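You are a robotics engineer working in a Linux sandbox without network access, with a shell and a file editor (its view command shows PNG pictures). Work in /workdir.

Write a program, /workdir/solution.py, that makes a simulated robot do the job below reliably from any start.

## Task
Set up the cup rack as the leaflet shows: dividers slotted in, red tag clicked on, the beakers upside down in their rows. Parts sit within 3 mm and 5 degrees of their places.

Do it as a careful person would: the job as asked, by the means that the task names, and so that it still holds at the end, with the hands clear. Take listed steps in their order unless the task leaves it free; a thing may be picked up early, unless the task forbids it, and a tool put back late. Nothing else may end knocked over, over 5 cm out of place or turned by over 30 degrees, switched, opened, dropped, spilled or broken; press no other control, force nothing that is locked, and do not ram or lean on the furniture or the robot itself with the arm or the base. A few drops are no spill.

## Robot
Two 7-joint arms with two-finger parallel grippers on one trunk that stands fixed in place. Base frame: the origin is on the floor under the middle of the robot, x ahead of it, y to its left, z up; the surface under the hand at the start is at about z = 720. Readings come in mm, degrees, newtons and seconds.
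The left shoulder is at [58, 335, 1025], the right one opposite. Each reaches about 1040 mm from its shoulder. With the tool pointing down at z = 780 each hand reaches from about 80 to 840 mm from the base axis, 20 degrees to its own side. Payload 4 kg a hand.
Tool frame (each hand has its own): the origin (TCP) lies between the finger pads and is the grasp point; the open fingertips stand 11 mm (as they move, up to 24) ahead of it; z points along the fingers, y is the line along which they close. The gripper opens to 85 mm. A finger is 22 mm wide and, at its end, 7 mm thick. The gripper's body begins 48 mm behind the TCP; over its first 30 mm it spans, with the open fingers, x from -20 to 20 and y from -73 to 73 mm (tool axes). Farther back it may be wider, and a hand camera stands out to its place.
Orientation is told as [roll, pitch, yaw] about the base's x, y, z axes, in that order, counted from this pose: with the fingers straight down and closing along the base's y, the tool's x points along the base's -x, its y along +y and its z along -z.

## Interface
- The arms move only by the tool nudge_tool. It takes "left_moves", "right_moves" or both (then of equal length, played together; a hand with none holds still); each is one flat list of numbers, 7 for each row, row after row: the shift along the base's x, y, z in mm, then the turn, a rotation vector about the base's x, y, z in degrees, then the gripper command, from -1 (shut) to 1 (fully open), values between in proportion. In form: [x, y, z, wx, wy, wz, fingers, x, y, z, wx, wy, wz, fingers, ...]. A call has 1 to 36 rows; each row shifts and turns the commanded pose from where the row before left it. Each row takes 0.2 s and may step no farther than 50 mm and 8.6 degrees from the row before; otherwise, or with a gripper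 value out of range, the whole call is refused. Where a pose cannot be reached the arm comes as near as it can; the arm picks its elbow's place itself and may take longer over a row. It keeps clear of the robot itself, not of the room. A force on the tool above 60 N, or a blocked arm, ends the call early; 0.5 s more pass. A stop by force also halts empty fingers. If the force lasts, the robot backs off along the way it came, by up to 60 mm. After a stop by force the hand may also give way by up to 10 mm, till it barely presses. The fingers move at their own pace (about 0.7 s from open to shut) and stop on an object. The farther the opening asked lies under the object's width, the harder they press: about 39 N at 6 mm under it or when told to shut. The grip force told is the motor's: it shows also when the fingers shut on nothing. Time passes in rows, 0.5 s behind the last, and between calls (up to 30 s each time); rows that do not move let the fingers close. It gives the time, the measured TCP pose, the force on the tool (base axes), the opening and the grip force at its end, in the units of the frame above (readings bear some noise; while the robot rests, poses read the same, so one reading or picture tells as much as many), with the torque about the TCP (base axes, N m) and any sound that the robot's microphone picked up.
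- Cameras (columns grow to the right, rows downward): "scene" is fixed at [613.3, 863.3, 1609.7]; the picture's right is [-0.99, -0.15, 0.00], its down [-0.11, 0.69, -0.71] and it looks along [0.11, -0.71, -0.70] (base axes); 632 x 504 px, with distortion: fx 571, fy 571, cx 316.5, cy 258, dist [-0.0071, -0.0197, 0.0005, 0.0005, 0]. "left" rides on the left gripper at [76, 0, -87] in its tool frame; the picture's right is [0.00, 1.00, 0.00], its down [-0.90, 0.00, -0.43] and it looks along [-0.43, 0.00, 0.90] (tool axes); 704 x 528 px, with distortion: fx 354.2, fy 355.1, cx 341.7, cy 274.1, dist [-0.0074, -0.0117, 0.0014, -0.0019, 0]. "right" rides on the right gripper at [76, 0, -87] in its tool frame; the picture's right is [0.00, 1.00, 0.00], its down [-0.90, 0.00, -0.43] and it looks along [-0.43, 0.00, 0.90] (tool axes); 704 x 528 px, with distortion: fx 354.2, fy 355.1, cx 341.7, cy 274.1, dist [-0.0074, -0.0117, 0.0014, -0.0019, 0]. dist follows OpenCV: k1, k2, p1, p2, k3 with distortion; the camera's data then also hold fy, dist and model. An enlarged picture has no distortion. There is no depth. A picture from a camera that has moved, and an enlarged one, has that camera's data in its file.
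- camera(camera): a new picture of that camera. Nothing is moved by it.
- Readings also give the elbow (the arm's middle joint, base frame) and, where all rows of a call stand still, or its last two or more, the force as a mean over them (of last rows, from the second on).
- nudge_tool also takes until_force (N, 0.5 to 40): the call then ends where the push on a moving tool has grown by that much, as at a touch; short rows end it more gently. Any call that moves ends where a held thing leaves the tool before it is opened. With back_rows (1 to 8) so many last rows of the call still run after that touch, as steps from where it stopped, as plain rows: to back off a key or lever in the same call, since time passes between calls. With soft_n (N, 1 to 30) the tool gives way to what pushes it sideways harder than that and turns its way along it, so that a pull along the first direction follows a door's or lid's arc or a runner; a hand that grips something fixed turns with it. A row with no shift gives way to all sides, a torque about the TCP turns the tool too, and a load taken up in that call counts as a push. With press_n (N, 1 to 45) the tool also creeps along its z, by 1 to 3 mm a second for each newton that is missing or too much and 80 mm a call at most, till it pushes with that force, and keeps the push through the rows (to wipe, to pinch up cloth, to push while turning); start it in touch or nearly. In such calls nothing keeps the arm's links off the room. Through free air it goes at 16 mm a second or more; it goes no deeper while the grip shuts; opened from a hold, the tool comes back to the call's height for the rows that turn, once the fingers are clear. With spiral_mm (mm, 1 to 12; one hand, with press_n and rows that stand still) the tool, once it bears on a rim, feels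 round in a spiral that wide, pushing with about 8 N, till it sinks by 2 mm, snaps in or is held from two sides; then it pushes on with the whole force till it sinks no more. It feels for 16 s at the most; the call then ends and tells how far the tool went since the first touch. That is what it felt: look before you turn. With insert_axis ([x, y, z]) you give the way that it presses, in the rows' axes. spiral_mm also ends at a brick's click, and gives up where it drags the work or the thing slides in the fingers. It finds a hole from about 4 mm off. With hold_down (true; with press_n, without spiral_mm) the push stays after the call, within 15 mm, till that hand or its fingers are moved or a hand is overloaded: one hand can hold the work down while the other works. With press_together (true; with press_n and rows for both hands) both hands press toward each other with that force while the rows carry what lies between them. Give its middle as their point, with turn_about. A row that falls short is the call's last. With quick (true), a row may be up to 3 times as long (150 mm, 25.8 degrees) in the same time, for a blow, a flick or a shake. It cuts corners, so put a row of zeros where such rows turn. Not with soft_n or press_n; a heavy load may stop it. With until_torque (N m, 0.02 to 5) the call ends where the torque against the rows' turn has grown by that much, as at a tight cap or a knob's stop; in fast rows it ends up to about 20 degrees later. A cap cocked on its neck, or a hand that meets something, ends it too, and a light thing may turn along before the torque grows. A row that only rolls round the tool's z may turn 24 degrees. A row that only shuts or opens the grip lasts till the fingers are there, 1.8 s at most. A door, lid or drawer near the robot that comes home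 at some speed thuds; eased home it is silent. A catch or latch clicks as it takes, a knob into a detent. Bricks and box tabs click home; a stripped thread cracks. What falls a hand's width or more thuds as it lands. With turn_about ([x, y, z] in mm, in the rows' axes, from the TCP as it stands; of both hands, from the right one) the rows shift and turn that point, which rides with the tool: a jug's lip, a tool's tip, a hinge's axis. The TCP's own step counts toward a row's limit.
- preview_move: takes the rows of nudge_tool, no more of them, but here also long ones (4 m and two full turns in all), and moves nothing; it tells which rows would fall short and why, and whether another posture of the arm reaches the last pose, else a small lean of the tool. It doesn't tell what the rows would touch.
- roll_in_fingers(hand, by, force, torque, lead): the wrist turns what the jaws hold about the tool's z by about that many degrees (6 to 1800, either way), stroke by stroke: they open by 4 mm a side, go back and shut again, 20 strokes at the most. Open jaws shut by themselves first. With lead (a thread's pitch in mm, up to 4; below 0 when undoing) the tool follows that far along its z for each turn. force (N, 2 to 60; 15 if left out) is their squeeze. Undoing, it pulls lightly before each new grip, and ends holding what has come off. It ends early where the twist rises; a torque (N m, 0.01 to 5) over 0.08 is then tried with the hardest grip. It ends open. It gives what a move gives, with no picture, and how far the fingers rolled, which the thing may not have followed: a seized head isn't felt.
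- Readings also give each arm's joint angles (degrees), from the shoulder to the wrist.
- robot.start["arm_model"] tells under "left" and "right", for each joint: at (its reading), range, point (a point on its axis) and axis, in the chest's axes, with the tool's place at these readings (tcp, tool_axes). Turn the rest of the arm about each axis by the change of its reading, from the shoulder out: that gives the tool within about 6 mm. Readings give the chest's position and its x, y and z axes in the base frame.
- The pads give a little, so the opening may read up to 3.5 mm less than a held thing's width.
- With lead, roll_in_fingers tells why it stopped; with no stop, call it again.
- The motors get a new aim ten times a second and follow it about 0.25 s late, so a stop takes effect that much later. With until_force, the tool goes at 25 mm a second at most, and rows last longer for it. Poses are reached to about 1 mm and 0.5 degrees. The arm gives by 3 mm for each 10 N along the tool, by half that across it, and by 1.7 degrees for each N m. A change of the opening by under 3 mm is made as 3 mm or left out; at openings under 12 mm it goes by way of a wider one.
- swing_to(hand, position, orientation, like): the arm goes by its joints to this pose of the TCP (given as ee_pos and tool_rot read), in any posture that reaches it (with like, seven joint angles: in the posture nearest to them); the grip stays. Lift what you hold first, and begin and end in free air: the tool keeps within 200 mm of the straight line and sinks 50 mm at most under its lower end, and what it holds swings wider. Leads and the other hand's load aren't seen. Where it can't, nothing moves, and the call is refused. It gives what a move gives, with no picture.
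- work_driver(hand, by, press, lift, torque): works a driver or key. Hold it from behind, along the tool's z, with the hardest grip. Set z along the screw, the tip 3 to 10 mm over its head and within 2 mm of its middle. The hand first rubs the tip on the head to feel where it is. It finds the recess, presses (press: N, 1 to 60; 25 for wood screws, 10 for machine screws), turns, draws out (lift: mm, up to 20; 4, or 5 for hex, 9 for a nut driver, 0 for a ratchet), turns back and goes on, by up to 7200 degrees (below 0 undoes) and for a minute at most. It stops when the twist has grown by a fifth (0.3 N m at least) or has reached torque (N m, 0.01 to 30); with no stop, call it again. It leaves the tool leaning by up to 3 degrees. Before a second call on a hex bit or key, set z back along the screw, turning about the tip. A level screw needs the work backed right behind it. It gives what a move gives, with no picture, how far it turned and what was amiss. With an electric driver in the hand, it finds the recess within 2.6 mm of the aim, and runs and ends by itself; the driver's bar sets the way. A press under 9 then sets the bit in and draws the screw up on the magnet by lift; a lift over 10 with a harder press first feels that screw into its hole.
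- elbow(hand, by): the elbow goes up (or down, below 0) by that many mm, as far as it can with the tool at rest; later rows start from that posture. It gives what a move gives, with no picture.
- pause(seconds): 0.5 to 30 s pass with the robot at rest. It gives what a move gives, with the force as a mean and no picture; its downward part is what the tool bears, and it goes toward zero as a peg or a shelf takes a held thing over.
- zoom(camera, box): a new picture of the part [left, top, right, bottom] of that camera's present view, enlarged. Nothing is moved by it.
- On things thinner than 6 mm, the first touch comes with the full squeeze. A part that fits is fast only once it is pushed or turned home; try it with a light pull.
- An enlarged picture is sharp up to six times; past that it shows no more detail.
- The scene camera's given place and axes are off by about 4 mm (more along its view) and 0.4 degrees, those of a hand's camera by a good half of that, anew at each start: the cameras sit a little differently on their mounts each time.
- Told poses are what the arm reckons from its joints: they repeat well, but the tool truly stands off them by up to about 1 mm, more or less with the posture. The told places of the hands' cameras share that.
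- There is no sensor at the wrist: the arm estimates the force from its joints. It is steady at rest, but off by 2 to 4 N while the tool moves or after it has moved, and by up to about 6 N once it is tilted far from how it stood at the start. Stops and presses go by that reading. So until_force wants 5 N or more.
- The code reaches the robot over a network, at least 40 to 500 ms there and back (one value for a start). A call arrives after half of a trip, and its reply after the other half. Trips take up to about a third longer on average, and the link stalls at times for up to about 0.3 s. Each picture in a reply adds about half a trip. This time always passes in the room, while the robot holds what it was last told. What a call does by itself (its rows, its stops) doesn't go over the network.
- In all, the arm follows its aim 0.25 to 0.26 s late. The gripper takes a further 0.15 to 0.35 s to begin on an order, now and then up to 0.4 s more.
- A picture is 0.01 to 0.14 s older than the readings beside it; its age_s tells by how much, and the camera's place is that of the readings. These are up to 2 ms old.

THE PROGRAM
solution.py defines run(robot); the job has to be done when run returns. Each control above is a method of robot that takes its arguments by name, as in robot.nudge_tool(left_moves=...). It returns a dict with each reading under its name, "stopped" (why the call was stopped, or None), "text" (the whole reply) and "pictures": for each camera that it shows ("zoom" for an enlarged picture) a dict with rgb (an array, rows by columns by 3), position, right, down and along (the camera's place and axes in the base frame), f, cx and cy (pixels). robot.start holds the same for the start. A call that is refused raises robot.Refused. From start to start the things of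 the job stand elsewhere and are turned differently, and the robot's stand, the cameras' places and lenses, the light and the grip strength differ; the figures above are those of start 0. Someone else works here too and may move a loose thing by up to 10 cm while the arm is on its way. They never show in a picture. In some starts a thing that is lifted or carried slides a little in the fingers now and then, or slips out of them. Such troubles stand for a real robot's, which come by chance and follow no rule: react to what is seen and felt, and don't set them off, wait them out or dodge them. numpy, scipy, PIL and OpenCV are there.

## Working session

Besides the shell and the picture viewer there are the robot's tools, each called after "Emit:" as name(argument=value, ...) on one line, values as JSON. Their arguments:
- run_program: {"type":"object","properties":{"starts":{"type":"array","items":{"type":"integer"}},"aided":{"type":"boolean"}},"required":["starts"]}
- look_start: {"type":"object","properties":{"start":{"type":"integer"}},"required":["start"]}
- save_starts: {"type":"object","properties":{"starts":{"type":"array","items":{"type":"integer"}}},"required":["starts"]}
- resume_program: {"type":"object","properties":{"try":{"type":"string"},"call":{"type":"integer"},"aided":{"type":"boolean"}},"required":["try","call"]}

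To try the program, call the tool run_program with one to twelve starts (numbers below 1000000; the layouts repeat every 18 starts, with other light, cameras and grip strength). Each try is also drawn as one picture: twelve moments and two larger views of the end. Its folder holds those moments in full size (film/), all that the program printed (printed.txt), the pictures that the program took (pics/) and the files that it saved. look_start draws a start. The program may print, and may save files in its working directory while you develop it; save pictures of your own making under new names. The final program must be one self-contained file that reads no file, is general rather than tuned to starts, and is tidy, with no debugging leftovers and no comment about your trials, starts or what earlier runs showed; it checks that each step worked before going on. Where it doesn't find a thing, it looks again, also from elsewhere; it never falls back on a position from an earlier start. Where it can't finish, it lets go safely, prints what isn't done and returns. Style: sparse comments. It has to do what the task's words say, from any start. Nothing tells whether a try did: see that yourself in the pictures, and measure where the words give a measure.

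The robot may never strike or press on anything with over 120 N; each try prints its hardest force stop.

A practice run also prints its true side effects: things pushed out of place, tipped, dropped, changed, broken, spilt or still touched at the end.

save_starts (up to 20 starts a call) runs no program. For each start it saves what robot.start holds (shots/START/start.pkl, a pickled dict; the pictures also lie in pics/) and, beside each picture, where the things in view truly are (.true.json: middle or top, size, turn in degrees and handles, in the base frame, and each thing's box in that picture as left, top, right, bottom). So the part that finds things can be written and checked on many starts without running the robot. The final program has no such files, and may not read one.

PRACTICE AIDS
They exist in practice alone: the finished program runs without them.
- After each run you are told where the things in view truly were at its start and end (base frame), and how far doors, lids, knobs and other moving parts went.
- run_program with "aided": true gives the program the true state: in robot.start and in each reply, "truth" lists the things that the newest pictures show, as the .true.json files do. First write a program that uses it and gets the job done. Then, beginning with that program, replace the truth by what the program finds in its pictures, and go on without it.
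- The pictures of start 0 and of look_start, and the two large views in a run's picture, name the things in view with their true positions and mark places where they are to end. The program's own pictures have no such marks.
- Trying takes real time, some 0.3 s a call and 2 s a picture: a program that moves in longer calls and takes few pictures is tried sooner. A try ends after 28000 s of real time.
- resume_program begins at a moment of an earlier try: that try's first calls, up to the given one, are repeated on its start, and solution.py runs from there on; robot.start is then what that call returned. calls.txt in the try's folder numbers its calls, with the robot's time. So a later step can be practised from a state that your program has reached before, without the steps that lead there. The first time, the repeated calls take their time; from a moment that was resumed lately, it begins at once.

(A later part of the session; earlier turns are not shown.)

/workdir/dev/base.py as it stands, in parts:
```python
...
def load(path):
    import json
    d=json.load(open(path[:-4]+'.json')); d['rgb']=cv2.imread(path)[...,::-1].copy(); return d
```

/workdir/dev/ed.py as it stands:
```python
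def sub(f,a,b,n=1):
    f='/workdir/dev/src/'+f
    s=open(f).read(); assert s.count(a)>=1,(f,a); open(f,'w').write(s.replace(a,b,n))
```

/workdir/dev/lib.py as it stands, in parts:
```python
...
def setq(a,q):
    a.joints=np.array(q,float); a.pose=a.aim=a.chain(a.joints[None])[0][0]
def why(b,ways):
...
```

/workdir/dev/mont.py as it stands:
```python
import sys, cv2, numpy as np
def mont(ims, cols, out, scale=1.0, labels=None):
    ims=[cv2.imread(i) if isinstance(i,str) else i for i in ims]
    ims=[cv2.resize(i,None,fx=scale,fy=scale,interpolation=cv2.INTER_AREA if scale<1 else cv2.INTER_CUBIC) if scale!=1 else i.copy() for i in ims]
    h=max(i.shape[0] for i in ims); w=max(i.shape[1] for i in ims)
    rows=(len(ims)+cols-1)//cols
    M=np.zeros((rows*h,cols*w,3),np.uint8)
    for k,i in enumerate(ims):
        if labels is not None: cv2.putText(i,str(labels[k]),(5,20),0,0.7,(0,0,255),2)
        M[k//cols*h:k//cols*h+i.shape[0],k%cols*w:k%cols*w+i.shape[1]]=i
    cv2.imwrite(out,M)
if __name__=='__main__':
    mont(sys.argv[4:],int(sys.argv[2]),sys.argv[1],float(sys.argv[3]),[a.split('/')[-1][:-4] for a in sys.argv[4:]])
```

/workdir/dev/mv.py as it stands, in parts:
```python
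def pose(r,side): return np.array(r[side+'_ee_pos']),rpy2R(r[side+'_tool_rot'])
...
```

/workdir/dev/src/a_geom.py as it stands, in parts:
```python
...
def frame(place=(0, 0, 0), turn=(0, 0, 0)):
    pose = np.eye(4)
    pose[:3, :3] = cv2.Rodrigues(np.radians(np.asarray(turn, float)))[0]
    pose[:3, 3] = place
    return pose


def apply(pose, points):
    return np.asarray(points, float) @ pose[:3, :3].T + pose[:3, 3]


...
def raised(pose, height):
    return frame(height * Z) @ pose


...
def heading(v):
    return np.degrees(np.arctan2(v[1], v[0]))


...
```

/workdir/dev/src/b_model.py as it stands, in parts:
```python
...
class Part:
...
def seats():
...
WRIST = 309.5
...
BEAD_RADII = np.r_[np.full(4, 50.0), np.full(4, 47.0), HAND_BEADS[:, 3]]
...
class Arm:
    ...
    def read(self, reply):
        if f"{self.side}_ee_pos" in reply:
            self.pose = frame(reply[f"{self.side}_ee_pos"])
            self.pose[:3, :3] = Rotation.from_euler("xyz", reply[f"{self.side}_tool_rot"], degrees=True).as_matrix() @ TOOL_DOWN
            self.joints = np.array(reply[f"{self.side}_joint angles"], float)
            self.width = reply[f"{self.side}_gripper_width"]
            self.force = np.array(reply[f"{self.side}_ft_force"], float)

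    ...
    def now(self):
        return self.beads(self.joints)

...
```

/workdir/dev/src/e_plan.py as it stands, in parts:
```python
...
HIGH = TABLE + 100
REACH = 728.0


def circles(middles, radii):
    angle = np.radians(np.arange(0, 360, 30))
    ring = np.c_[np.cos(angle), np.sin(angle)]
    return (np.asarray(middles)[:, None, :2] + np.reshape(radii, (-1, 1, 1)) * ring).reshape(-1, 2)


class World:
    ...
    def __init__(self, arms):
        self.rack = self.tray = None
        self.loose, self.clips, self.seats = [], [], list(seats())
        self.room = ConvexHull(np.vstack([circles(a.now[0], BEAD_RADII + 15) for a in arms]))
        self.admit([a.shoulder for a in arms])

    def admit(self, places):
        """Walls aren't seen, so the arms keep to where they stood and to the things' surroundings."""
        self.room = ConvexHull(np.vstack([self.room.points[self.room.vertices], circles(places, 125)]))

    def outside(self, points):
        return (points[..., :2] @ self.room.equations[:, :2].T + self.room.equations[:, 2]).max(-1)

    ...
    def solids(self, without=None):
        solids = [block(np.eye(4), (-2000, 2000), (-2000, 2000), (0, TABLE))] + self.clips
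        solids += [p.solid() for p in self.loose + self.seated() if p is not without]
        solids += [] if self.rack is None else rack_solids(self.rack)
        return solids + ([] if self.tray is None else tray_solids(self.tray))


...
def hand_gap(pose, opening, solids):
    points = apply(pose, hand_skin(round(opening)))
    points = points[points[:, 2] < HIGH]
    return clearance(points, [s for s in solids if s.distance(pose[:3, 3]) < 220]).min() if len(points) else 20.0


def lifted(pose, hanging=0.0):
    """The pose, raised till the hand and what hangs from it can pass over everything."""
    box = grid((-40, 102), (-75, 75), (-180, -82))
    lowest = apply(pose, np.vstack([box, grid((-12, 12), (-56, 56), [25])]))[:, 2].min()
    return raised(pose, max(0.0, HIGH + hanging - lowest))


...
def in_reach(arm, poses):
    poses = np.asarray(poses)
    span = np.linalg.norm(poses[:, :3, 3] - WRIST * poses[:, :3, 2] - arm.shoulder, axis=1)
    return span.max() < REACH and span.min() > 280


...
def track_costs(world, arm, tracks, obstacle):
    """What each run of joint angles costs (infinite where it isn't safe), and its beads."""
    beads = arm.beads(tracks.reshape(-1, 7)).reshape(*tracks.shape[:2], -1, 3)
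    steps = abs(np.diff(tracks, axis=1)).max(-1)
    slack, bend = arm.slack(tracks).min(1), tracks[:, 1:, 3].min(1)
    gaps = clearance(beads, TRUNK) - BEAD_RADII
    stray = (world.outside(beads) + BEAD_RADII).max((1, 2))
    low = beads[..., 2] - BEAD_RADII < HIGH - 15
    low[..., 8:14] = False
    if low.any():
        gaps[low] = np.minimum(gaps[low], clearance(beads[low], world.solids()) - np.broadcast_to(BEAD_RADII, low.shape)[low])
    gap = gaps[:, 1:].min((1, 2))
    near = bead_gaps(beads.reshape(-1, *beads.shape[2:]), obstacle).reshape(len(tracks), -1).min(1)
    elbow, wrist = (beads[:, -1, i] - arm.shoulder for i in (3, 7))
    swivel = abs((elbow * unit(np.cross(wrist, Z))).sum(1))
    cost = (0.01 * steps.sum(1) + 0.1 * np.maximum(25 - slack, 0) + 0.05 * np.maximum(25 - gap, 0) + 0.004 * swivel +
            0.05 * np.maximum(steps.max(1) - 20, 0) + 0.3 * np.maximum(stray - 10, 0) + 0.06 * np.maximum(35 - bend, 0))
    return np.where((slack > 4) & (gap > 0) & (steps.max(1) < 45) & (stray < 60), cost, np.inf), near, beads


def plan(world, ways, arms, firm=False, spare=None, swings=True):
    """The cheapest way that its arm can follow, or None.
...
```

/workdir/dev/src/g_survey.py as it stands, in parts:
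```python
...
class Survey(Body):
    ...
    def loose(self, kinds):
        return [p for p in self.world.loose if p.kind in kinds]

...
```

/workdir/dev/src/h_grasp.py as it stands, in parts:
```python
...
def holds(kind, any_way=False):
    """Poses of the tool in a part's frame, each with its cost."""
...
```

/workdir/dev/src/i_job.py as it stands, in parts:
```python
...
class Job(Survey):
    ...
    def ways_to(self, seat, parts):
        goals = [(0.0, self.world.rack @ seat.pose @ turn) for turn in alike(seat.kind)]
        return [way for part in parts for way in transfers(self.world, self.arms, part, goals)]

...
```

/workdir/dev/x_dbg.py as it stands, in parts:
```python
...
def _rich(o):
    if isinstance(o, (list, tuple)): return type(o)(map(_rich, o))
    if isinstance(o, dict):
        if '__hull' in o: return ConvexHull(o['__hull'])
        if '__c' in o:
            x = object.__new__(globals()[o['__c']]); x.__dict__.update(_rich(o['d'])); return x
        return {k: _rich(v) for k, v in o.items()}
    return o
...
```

View /tmp/m.png

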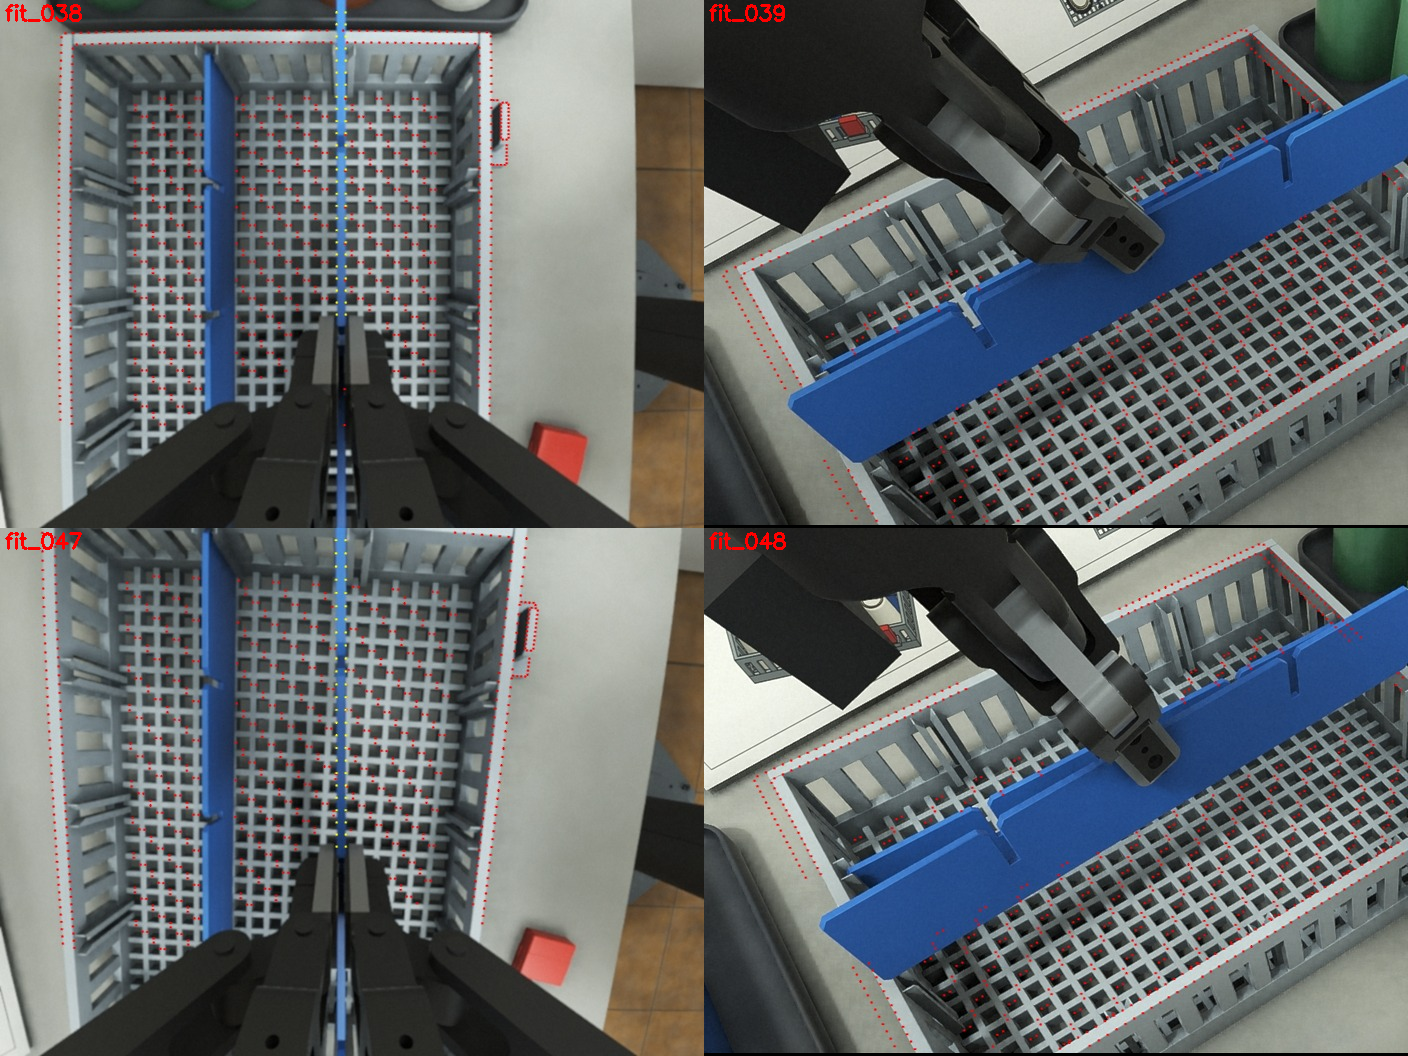

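```bash
cd /workdir; awk '/#62 /,/#112 /' runs/019_start10/log.txt | grep -v "^  #" | cut -c1-200; echo; awk '/#150 /,/#175 /' runs/019_start4/log.txt | head -0; grep -n "" runs/019_start4/log.txt | tail -75 | head -40 | sed 's/q \[[^]]*\]//' | cut -c1-200; cd runs/019_start4; python3 ../../dev/mont.py /tmp/m.png 2 0.8 fit_150.jpg fit_160.jpg fit_162.jpg fit_167.jpg
```

```text
rack [733.07, -101.86, 718.18] ypr [-92.96, -0.28, -0.25]
noted []
noted [('long', 732, 231, 747), ('short', 765, 191, 747), ('short', 764, 111, 747), ('short', 764, 151, 747)]
take long left cost 3.9 [731.98, 231.44, 747.0] ypr [-0.89, 0.0, 0.0] -> [730.87, 232.61, 747.03] ypr [-0.69, -0.0, -0.0] share 1.00
  gripped at 169.7
  side view None now True 3.6
  rack [733.65, -101.58, 718.06] ypr [-92.96, -0.13, -0.16] share 0.83
  rack [735.58, -100.46, 719.11] ypr [-93.12, -0.25, 0.16] share 0.30
  held [-0.0, -0.56, 1.54] ypr [-0.08, -0.27, 0.02] share 1.00
  height 24.092469826512342
  side view None now True 3.4
  rack [733.04, -101.67, 716.26] ypr [-93.82, -0.24, 0.04] share 0.34
TROUBLE front long divider: the rack is no longer where it was
rack [744.83, -90.73, 717.81] ypr [-93.82, -0.21, -0.16]
noted []
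noted [('long', 733, 231, 747), ('short', 765, 191, 747), ('short', 764, 111, 747), ('short', 764, 151, 747)]
take long left cost 4.5 [733.32, 231.18, 747.0] ypr [-0.91, 0.0, 0.0] -> [733.34, 232.27, 747.04] ypr [-0.72, 0.0, -0.0] share 1.00
  gripped at 229.0
  side view None now True 3.5
  rack [745.44, -91.19, 718.44] ypr [-93.89, -0.16, -0.02] share 0.77
  rack [746.56, -95.28, 719.72] ypr [-94.0, -0.24, 0.08] share 0.87
  held [0.21, -0.16, -0.41] ypr [-0.23, -0.17, 0.22] share 0.87
  height 1.267419731713403

186:  flat tag [599.89, 325.86, 732.0] ypr [0.2, 0.0, 90.0] 1.0
187:  seams [ 0.1 21.7  0.1  0.1] shades [0. 0. 0. 0.]
188:tag [599.89, 325.86, 732.0] ypr [90.2, -0.0, 90.0] mouth -179.79872733477686
189:effort 11.227725385067522
190:efforts [[10.   inf  inf  inf  inf  inf 11.2  inf  inf  inf  inf  inf]
191: [ 7.2  8.   6.9  inf  inf  inf  inf  inf  inf  inf  7.6  8.3]
192: [ 7.3  7.   5.8  inf  inf  inf  inf  inf  inf  inf  6.   7.1]
193: [ 6.9  6.5  inf  inf  inf  inf  inf  inf  inf  inf  5.9  6.3]]
194:  #149 219.4 move left 3 rows to [599.9 325.9 845. ] off [-0.6  0.3  0.8] 0.32 w 38.9 F [-1.2  0.2 -0.7]    
195:take tag left cost 13.2 [599.89, 325.86, 732.0] ypr [90.2, -0.0, 90.0] -> [599.92, 326.75, 732.02] ypr [89.19, -0.0, 90.0] share 0.74
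196:  #151 220.7 move left 2 rows to [599.9 326.7 785. ] off [-0.4 -0.2  0.1] 0.36 w 38.9 F [-0.2  1.  -0.5]    
197:  #152 222.6 move left 6 rows to [599.9 326.7 755. ] off [-1.1 -0.   0.4] 0.45 w 38.9 F [ 0.4  0.1 -0.4]  {'until_force': 8}  
198:  #153 224.0 move left 1 rows to [599.9 326.7 755. ] off [-1.  -0.   0.8] 0.36 w 29.9 F [0.4 0.  0. ]    
199:  gripped at 224.0
200:  #154 225.3 move left 3 rows to [599.9 326.7 770. ] off [-0.4 -0.   0.4] 0.37 w 29.9 F [-0.8  0.1 -0.9]    
201:  #155 229.2 move left 35 rows to [575.4 125.3 845. ] off [ 12.1 112.9  -0.4] 101.28 w 20.0 F [ 0.  -0.4 -0.1]   stopped in row 18 (left hand): the held thing left the tool; the commanded pose is 
202:TROUBLE red tag: the left hand did not arrive (stopped in row 18 (left hand): the held thing left the tool; the commanded pose is now the measured one)
203:  #156 230.4 move left 1 rows to [587.5 238.2 844.6] off [-0.1 -0.3 -0.1] 0.10 w 38.9 F [-0.4  1.1  0.1]    
204:  #157 231.7 move left 3 rows to [587.5 238.2 874.6] off [-0.1  0.3  0.2] 0.14 w 38.9 F [ 0.7 -0.6 -1.3]    
205:  #158 232.5 move left 1 rows to [587.5 238.2 884.6] off [-0.2 -0.4  0.4] 0.10 w 38.9 F [-0.3  0.2 -1.2]    
206:  #159 234.8 move left 8 rows to [678.   56.4 985.8] off [ 0.3  0.4 -0.1] 0.32 w 85.3 F [-0.8 -0.4 -1.2]    
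207:rack [725.29, 34.8, 718.84] ypr [-90.14, -0.11, -0.1]
208:  #161 238.2 move right 8 rows to [537.3 220.1 815.9] off [-0.6 -0.8  0.4] 0.49 w 85.3 F [ 1.4 -0.9 -3.3]    
209:  flat tag [589.85, 323.58, 732.0] ypr [74.08, -0.0, 90.0] 0.46153846153846156
210:  #163 242.8 move right 14 rows to [ 508.1 -335.1  980. ] off [0.7 0.1 0. ] 0.38 w 85.3 F [ 0.  -1.5 -1.4]    
211:  #164 245.0 move left 4 rows to [527.2 153.9 985.6] off [ 1.3 -0.1  0.7] 0.20 w 85.3 F [-0.1  0.1 -0.9]    
212:  #166 248.2 move left 7 rows to [632.7 328.9 839.7] off [-0.2  0.2  1.9] 0.10 w 85.3 F [-0.4 -0.4 -0.9]    
213:  flat tag [583.32, 322.23, 732.0] ypr [72.71, 0.0, 90.0] 0.9923076923076923
214:  seams [0.1 0.1 0.1 5.5] shades [0. 0. 0. 0.]
215:tag [583.32, 322.23, 732.0] ypr [-17.29, 0.0, 90.0] mouth 72.7052330658503
216:effort 6.007788369835481
217:  #168 253.5 move left 16 rows to [577.9 304.7 845.4] off [-1.1  0.6 -0. ] 0.23 w 39.1 F [ 0.9  0.3 -0.4]    
218:take tag left cost 6.0 [583.32, 322.23, 732.0] ypr [-17.29, 0.0, 90.0] -> [588.65, 326.14, 732.01] ypr [-14.63, 0.0, 90.0] share 0.40
219:TROUBLE red tag: it is no longer where it was
220:  #170 257.1 move left 13 rows to [678.1  56.1 985.6] off [-1.2  1.6  0.5] 0.37 w 85.3 F [ 0.4  0.2 -0.5]    
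221:rack [725.16, 35.17, 718.68] ypr [-90.1, -0.07, -0.11]
222:  #172 261.1 move left 8 rows to [627.8 324.  839.7] off [-0.6  0.4  1.8] 0.03 w 85.3 F [ 0.2 -0.6 -0.5]    
223:  flat tag [583.49, 322.67, 732.0] ypr [72.12, 0.0, 90.0] 1.0
224:  seams [0.1 0.1 0.  4.7] shades [0. 0. 0. 0.]
225:tag [583.49, 322.67, 732.0] ypr [-17.88, 0.0, 90.0] mouth 72.12020822080923
```

View /tmp/m.png

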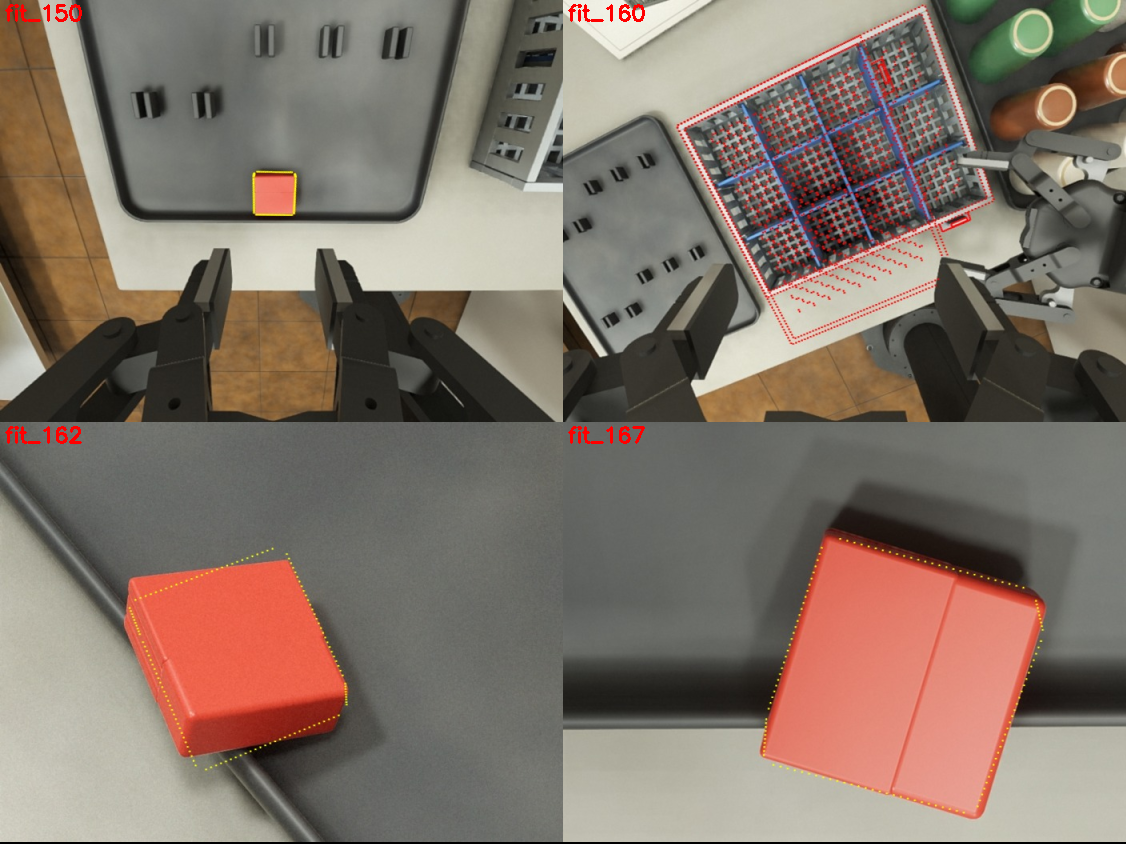

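```bash
cd /workdir; cat dev/ed.py; cat dev/sim.py; cp -r dev/src dev/src_019; python3 - <<'E'
exec(open('dev/ed.py').read())
sub('e_plan.py','circles(a.now[0], BEAD_RADII + 15) for a in arms','circles(a.now[0], BEAD_RADII - 15) for a in arms')
sub('e_plan.py','''    stray = (world.outside(beads) + BEAD_RADII).max((1, 2))
''','''    stray = (world.outside(beads) + BEAD_RADII + ELBOW_ROOM).max(2)
    stray = stray.max(1) - np.maximum(stray[:, 0], 10)
''')
sub('e_plan.py','0.3 * np.maximum(stray - 10, 0)','0.4 * np.maximum(stray, 0)')
sub('e_plan.py','(stray < 60)','(stray < 40)')
sub('e_plan.py','REACH = 728.0\n','REACH = 728.0\nELBOW_ROOM = 45.0 * (np.arange(len(BEAD_RADII)) < 8)\n')
E
```

```text
def sub(f,a,b,n=1):
    f='/workdir/dev/src/'+f
    s=open(f).read(); assert s.count(a)>=1,(f,a); open(f,'w').write(s.replace(a,b,n))
exec(open('/workdir/dev/lib.py').read())
def worldfile(k):
    return sorted(glob.glob(f'/workdir/runs/01[01]_start{k}/world.pkl'))[-1]
def follow(b,way):
    arm=way.arm
    if way.posture is not None: q=way.posture; path=[way.lead[1],*way.poses]
    else: q=arm.joints; path=[arm.aim,*way.lead,*way.poses]
    tr,ok=arm.trace(q[None],np.array([path]))
    setq(arm,tr[0,-1]); return tr[0]
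def desc(w):
    e=lambda p: Rotation.from_matrix(p[:3,:3]@np.diag([1.,-1,-1])).as_euler('ZYX',degrees=True)[:2].round()
    return f"{w.arm.side[0]} c{w.cost:.1f} {e(w.poses[1])}->{e(w.poses[-1])}{' SWING' if w.posture is not None else ''}"
if __name__=='__main__':
  for k in map(int,sys.argv[1:]):
    b=offline(worldfile(k)); w=b.world
    # drop duplicates
    keep=[]
    for p in w.loose:
        if all(np.linalg.norm(p.place-q.place)>30 for q in keep): keep.append(p)
    w.loose=keep
    print('==',k,len(w.loose)); t0=time.time()
    for seat in w.seats:
        ways=[]
        t=time.time()
        for part in b.loose([seat.kind]):
            ways+=transfers(w,b.arms,part,[(0,w.rack@seat.pose@s) for s in alike(seat.kind)])
        t1=time.time()
        way=plan(w,ways,b.arms)
        if way is None:
            print('  ',seat.name,'NONE',len(ways)); seat.filled=True
            if b.loose([seat.kind]): w.loose.remove(b.loose([seat.kind])[0])
            continue
        o=b.other(way.arm)
        if bead_gaps(o.beads(o.joints), way.beads).min() < 25:
            r=plan(w,rests(o,way.arm),b.arms,firm=True,spare=way.beads)
            if r is None: print('   no rest')
            else: follow(b,r)
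        tr=follow(b,way)
        setq(way.arm,way.arm.solve(way.arm.joints[None],raised(way.poses[-1],50)[None],5)[0][0])
        (way.cost>6 or seat.kind=='tag' or len(sys.argv)==2) and print('  ',seat.name,desc(way),tr[-1].round().astype(int),'slack',round(way.arm.slack(tr).min()),len(ways),f'{t1-t:.1f}+{time.time()-t1:.1f}s')
        w.loose.remove(way.about[0]); seat.filled=True
```

```bash
cd /workdir; grep -v "^  #" runs/019_start13/log.txt | tail -22 | cut -c1-200 | head -12; ls runs/019_start13/state*; cat >> dev/lib.py <<'E'
exec(open('/workdir/dev/x_dbg.py').read().split('def checkpoint')[0])
def state(run,i=-1):
    return _rich(pickle.load(open(sorted(glob.glob(f'/workdir/runs/{run}/state_*.pkl'))[i],'rb')))
def desc(w):
    e=lambda p: Rotation.from_matrix(p[:3,:3]@np.diag([1.,-1,-1])).as_euler('ZYX',degrees=True)[:2].round()
    return w and f"{w.arm.side[0]} c{w.cost:.1f} {e(w.poses[1])}->{e(w.poses[-1])} at {w.poses[-1][:3,3].round()}{' SWING' if w.posture is not None else ''}"
log=print
E
cat > dev/t1.py <<'E'
exec(open('/workdir/dev/lib.py').read())
job=state('019_start13'); w=job.world
print(w.rack[:3,3])
tag=Part('tag',frame((869,51,726),-2*Z)@frame(turn=90*X)); print(heading(-tag.pose[:3,2]))
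w.admit([tag.place]); w.loose.append(tag)
for cost,hold in holds('tag',True):
    g=tag.pose@hold
    print(round(cost,1),round(heading(g[:3,0])),round(np.degrees(np.arccos(-g[2,2]))),[ (round(np.linalg.norm(apply(g,-WRIST*Z)-a.shoulder)),round(np.linalg.norm(apply(lifted(raised(g,40)),-WRIST*Z)-a.shoulder))) for a in job.arms], round(hand_gap(g,39,w.solids(tag)),1))
E
python3 dev/t1.py
```

```text
 [inf inf inf inf inf inf inf inf inf inf inf inf]]
TROUBLE red tag: no arm can get at it
rack [687.53, 0.09, 718.89] ypr [-88.36, 0.05, 0.3]
  flat tag [868.9, 50.44, 725.99] ypr [87.98, -0.0, 90.0] 1.0
  seams [0.2 4.3 0.2 0.3] shades [0. 0. 0. 0.]
tag [868.9, 50.44, 725.99] ypr [177.98, 0.0, 90.0] mouth -92.02232743193163
effort inf
efforts [[5.8 inf inf inf inf inf inf inf inf inf inf 8.7]
 [inf inf inf inf inf inf inf inf inf inf inf inf]
 [inf inf inf inf inf inf inf inf inf inf inf inf]
 [inf inf inf inf inf inf inf inf inf inf inf inf]]
TROUBLE red tag: no arm can get at it
runs/019_start13/state_008.pkl
runs/019_start13/state_028.pkl
runs/019_start13/state_049.pkl
runs/019_start13/state_071.pkl
runs/019_start13/state_091.pkl
runs/019_start13/state_112.pkl
[686.1  -0.1 718.3]
88.0
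0.5 -2 0 [(856, 865), (894, 903)] 2.4
1.7 -2 0 [(856, 865), (894, 903)] 5.9
1.2 -2 15 [(777, 786), (821, 830)] 2.4
2.4 -2 15 [(777, 786), (821, 830)] 5.9
2.0 -2 30 [(704, 709), (755, 760)] 2.3
3.2 -2 30 [(704, 709), (755, 760)] 5.8
0.5 88 0 [(856, 865), (894, 903)] 2.4
1.7 88 0 [(856, 865), (894, 903)] 5.9
1.2 88 15 [(884, 892), (859, 867)] 2.4
2.4 88 15 [(884, 892), (859, 867)] 5.9
2.0 88 30 [(916, 921), (832, 837)] 2.3
3.2 88 30 [(916, 921), (832, 837)] 5.1
0.5 178 0 [(856, 865), (894, 903)] 2.4
1.7 178 0 [(856, 865), (894, 903)] 5.9
1.2 178 15 [(935, 943), (969, 976)] 2.4
2.4 178 15 [(936, 943), (969, 976)] 5.9
2.0 178 30 [(1010, 1014), (1039, 1043)] 2.3
3.2 178 30 [(1010, 1014), (1039, 1043)] 5.8
0.5 -92 0 [(856, 865), (894, 903)] 2.4
1.7 -92 0 [(856, 865), (894, 903)] 5.9
1.2 -92 15 [(835, 843), (935, 943)] 2.4
2.4 -92 15 [(835, 843), (936, 943)] 5.9
2.0 -92 30 [(822, 827), (979, 983)] 2.3
3.2 -92 30 [(822, 827), (979, 983)] 5.8
```

```bash
cd /workdir; cat > dev/t1.py <<'E'
exec(open('/workdir/dev/lib.py').read())
job=state('019_start13'); w=job.world
seat=w.seats[5]
for x in (536,560):
  tag=Part('tag',frame((x,20,726),-90*Z)@frame(turn=90*X)); print(heading(-tag.pose[:3,2]))
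  tag=Part('tag',frame((x,20,726),90*Z)@frame(turn=90*X)); print(heading(-tag.pose[:3,2]))
  for yaw in (90,-90):
    tag=Part('tag',frame((x,20,726),yaw*Z)@frame(turn=90*X))
    ways=job.ways_to(seat,[tag]); print(x,heading(-tag.pose[:3,2]),len(ways),desc(plan(w,ways,job.arms)))
    if x==536 and yaw==-90:
        for cost,hold in holds('tag'):
            g=tag.pose@hold; print(hand_gap(g,39,w.solids()),[in_reach(a,[g]) for a in job.arms])
        why(job,ways)
E
python3 dev/t1.py | cut -c1-200
```

```text
3.508354649267438e-15
180.0
536 180.0 0 None
536 3.508354649267438e-15 28 l c7.5 [180.  42.]->[  2. -48.] at [ 551. -104.  782.]
2.294652833573082 [np.True_, np.True_]
2.2372368398600884 [np.True_, np.True_]
2.1688303429295956 [np.True_, np.True_]
2.078508848717888 [np.True_, np.True_]
2.294652833573082 [np.True_, np.True_]
2.2372368398600884 [np.True_, np.True_]
2.1688303429295956 [np.True_, np.True_]
-0.07455769705381954 [np.True_, np.True_]
left [527.  20. 848.] 0 reach True cost 3.0 near -86 slack 38 room 128 trunk 5 step 5 [73. 64. 15. 96. 96. 44. 21.]
left [527.  20. 848.] 1 reach True cost 3.5 near -85 slack 38 room 126 trunk 3 step 6 [74. 64. 16. 96. 96. 43. 21.]
left [527.  20. 848.] 0 reach True cost 4.3 near -84 slack 16 room 126 trunk 1 step 8 [  74.   64.   16.   96.  -84.  -43. -159.]
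left [527.  20. 848.] 1 reach True cost 4.4 near -86 slack 16 room 126 trunk 5 step 7 [  73.   64.   15.   96.  -84.  -44. -159.]
left [524.  20. 847.] 0 reach True cost 3.1 near -88 slack 32 room 125 trunk 11 step 6 [72. 60. 17. 95. 89. 35. 31.]
left [524.  20. 847.] 1 reach True cost 3.6 near -88 slack 32 room 125 trunk 7 step 6 [73. 60. 18. 95. 88. 34. 31.]
left [524.  20. 847.] 0 reach True cost inf near -82 slack -21 room 15 trunk -119 step 15 [ 101.   88.   77.   96.  -76.   23. -196.]
left [524.  20. 847.] 1 reach True cost inf near -82 slack -20 room 14 trunk -119 step 16 [ 101.   88.   78.   96.  -77.   23. -195.]
left [521.  20. 847.] 0 reach True cost inf near -74 slack 28 room 108 trunk -37 step 8 [68. 57. 15. 93. 78. 30. 46.]
left [521.  20. 847.] 1 reach True cost inf near -74 slack 28 room 108 trunk -36 step 8 [69. 57. 17. 93. 77. 29. 46.]
left [521.  20. 847.] 0 reach True cost inf near -74 slack -20 room 46 trunk -112 step 10 [  96.   79.   72.   95.  -69.   24. -195.]
left [521.  20. 847.] 1 reach True cost inf near -74 slack -19 room 44 trunk -114 step 10 [  96.   80.   73.   95.  -71.   25. -194.]
left [518.  20. 845.] 0 reach True cost inf near -87 slack 24 room 81 trunk -87 step 11 [57. 54.  2. 90. 70. 33. 63.]
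left [518.  20. 845.] 1 reach True cost inf near -92 slack 24 room 84 trunk -84 step 10 [58. 54.  4. 90. 68. 33. 63.]
left [518.  20. 845.] 0 reach True cost inf near -87 slack -18 room 66 trunk -97 step 8 [  92.   76.   72.   91.  -68.   33. -192.]
left [518.  20. 845.] 1 reach True cost inf near -92 slack -16 room 60 trunk -98 step 8 [  93.   78.   75.   91.  -71.   36. -190.]
left [527.  20. 848.] 0 reach True cost inf near -63 slack -7 room 38 trunk -118 step 9 [  98.   81.   60.   97.   28.    7. -115.]
left [527.  20. 848.] 1 reach True cost inf near -62 slack -39 room 126 trunk 91 step 9 [ 52.  66. -18.  95. 110.  69. 208.]
left [527.  20. 848.] 0 reach True cost inf near -72 slack -56 room 14 trunk -120 step 22 [ 101.   86.   68.   97. -220.   -8. -231.]
left [527.  20. 848.] 1 reach True cost 4.7 near -72 slack 28 room 126 trunk 131 step 25 [  43.   71.  -35.   94.  117.   81. -146.]
left [524.  20. 847.] 0 reach True cost inf near -82 slack 3 room 61 trunk -97 step 20 [ 94.  74.  56.  96.   7.   7. -87.]
left [524.  20. 847.] 1 reach True cost inf near -82 slack -47 room 126 trunk 93 step 12 [ 52.  61. -16.  94. 103.  59. 214.]
left [524.  20. 847.] 0 reach True cost inf near -82 slack -91 room 69 trunk -94 step 20 [  94.   74.   56.   96. -174.   -7. -266.]
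left [524.  20. 847.] 1 reach True cost 4.0 near -82 slack 30 room 126 trunk 103 step 13 [  49.   62.  -20.   94.  105.   62. -145.]
left [521.  20. 847.] 0 reach True cost 5.4 near -74 slack 10 room 140 trunk 66 step 13 [ 56.  56.  -5.  93. -90. -44.  43.]
left [521.  20. 847.] 1 reach True cost inf near -74 slack -58 room 126 trunk 92 step 12 [ 52.  57. -12.  93.  93.  48. 223.]
left [521.  20. 847.] 0 reach True cost inf near -74 slack -138 room 134 trunk 19 step 11 [  71.   57.   19.   94. -105.  -27. -313.]
left [521.  20. 847.] 1 reach True cost 3.5 near -74 slack 29 room 126 trunk 79 step 10 [  56.   56.   -5.   93.   90.   44. -137.]
right [527.  20. 848.] 0 reach True cost inf near 27 slack -9 room 46 trunk -72 step 6 [  41.   61.   -5.  130.  -41.  -73. -184.]
right [527.  20. 848.] 1 reach True cost inf near 27 slack -2 room 46 trunk -72 step 17 [  34.   63.  -15.  130.  -41.  -79. -177.]
right [527.  20. 848.] 0 reach True cost inf near 22 slack 11 room 46 trunk -72 step 9 [ 59.  62.  17. 130. 143.  60. -21.]
right [527.  20. 848.] 1 reach True cost inf near 22 slack 11 room 46 trunk -72 step 17 [ 65.  64.  26. 131. 146.  55. -29.]
right [524.  20. 847.] 0 reach True cost inf near 45 slack -20 room 46 trunk -72 step 6 [  54.   55.   15.  130.  -34.  -50. -195.]
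right [524.  20. 847.] 1 reach True cost inf near 45 slack -8 room 46 trunk -72 step 17 [  43.   54.    1.  129.  -39.  -57. -183.]
right [524.  20. 847.] 0 reach True cost inf near 40 slack 14 room 46 trunk -72 step 8 [ 56.  56.  18. 130. 147.  49. -17.]
right [524.  20. 847.] 1 reach True cost inf near 40 slack 14 room 46 trunk -72 step 17 [ 65.  58.  30. 130. 154.  44. -30.]
right [521.  20. 847.] 0 reach True cost inf near 62 slack -25 room 46 trunk -74 step 6 [  58.   51.   24.  127.  -26.  -34. -200.]
right [521.  20. 847.] 1 reach True cost inf near 52 slack -6 room 46 trunk -72 step 17 [  45.   49.    7.  127.  -38.  -41. -181.]
right [521.  20. 847.] 0 reach True cost inf near 59 slack 17 room 46 trunk -74 step 8 [ 58.  51.  25. 127. 155.  34. -21.]
right [521.  20. 847.] 1 reach True cost inf near 52 slack 16 room 46 trunk -83 step 17 [ 89.  89.  84. 128.  48. -52.  57.]
right [518.  20. 845.] 0 reach True cost inf near 64 slack -23 room 46 trunk -107 step 7 [  55.   46.   25.  123.  -21.  -19. -198.]
right [518.  20. 845.] 1 reach True cost inf near 54 slack 7 room 46 trunk -95 step 17 [  41.   44.    5.  122.  -45.  -27. -168.]
right [518.  20. 845.] 0 reach True cost inf near 79 slack 21 room 45 trunk -107 step 9 [ 85.  92.  94. 124.  63. -65.  45.]
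right [518.  20. 845.] 1 reach True cost inf near 54 slack 21 room 46 trunk -95 step 17 [ 84.  77.  80. 124.  61. -47.  57.]
right [527.  20. 848.] 0 reach False cost inf near 53 slack -156 room 46 trunk -85 step 28 [  11.   77.  -46.  129.  -36. -101. -331.]
right [527.  20. 848.] 1 reach False cost inf near 43 slack 11 room 46 trunk -72 step 32 [  11.   77.  -47.  129.  144.  102. -150.]
right [527.  20. 848.] 0 reach True cost inf near 54 slack -19 room 46 trunk -111 step 9 [  96.  100.   76.  132.   21.  -45. -116.]
right [527.  20. 848.] 1 reach True cost inf near 43 slack -10 room 46 trunk -72 step 17 [ 39.  62.  -8. 130. 139.  75. 178.]
right [524.  20. 847.] 0 reach True cost inf near 58 slack -168 room 46 trunk -88 step 12 [  23.   59.  -27.  128.  -44.  -74. -343.]
right [524.  20. 847.] 1 reach True cost inf near 44 slack 15 room 46 trunk -72 step 17 [  17.   63.  -35.  128.  136.   79. -158.]
right [524.  20. 847.] 0 reach True cost inf near 67 slack -22 room 46 trunk -88 step 7 [  90.   87.   73.  131.   27.  -43. -106.]
right [524.  20. 847.] 1 reach True cost inf near 44 slack -14 room 46 trunk -72 step 17 [ 38.  55.  -6. 129. 139.  61. 182.]
right [521.  20. 847.] 0 reach True cost inf near 62 slack -173 room 46 trunk -90 step 10 [  32.   50.  -10.  126.  -45.  -50. -348.]
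right [521.  20. 847.] 1 reach True cost inf near 45 slack 17 room 46 trunk -72 step 17 [  22.   53.  -25.  126.  131.   58. -158.]
right [521.  20. 847.] 0 reach True cost inf near 75 slack -28 room 46 trunk -90 step 6 [  84.   74.   69.  128.   36.  -38. -101.]
right [521.  20. 847.] 1 reach True cost inf near 45 slack -16 room 46 trunk -72 step 17 [ 42.  49.   3. 127. 140.  43. 182.]
3.508354649267438e-15
180.0
560 180.0 0 None
560 3.508354649267438e-15 28 l c7.5 [180.  42.]->[  2. -48.] at [ 551. -104.  782.]
```

```bash
cd /workdir; grep "^  #" runs/019_start13/log.txt | tail -4 | cut -c1-200;  cat > dev/t1.py <<'E'
exec(open('/workdir/dev/lib.py').read())
import re
job=state('019_start13'); w=job.world
for l in open('runs/019_start13/log.txt'):
    if l.startswith('  #') and 'q [' in l:
        setq(job.arms['right' in l[:30]],[float(x) for x in re.search(r'q \[(.*?)\]',l).group(1).split()])
seat=w.seats[5]
w.admit([(869,51,726)])
for y in (86,16,-29):
    tag=Part('tag',frame((536,y,726),-88*Z)@frame(turn=90*X))
    ways=job.ways_to(seat,[tag]); print(y,heading(-tag.pose[:3,2]),len(ways),desc(plan(w,ways,job.arms)))
E
python3 dev/t1.py | cut -c1-200
```

```text
  #139 235.1 move left 1 rows to [786.6  31.8 837.2] off [ 0.4 -0.4  0. ] 0.23 w 85.2 F [-0.5 -1.  -0.8] q [ 20.  60.  -9.  52.  13.  43. -10.]   
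  #140 236.3 move left 2 rows to [786.6  31.8 862.2] off [ 0.1 -0.2 -0.2] 0.27 w 85.2 F [ 1.4 -1.9 -1.5] q [ 19.  59.  -9.  51.  12.  46. -10.]   
  #141 238.2 move left 5 rows to [641.9  24.5 985.6] off [ 0.6 -1.   0.2] 0.19 w 85.2 F [-0.6 -0.4  0.8] q [ 21.  41. -13.  60.  10.  65.  -6.]   
  #143 241.6 move left 6 rows to [786.6  31.6 837.2] off [ 0.4 -0.7 -1.1] 0.45 w 85.2 F [-0.8  0.2 -0.6] q [ 20.  60.  -8.  52.  12.  44. -10.]   
86 2.000000000000006 28 l c7.6 [-178.   42.]->[  2. -48.] at [ 551. -104.  782.]
16 2.000000000000006 28 l c7.4 [-178.   42.]->[  2. -48.] at [ 551. -104.  782.]
-29 2.000000000000006 28 l c7.9 [-178.   42.]->[  2. -48.] at [ 551. -104.  782.]
```

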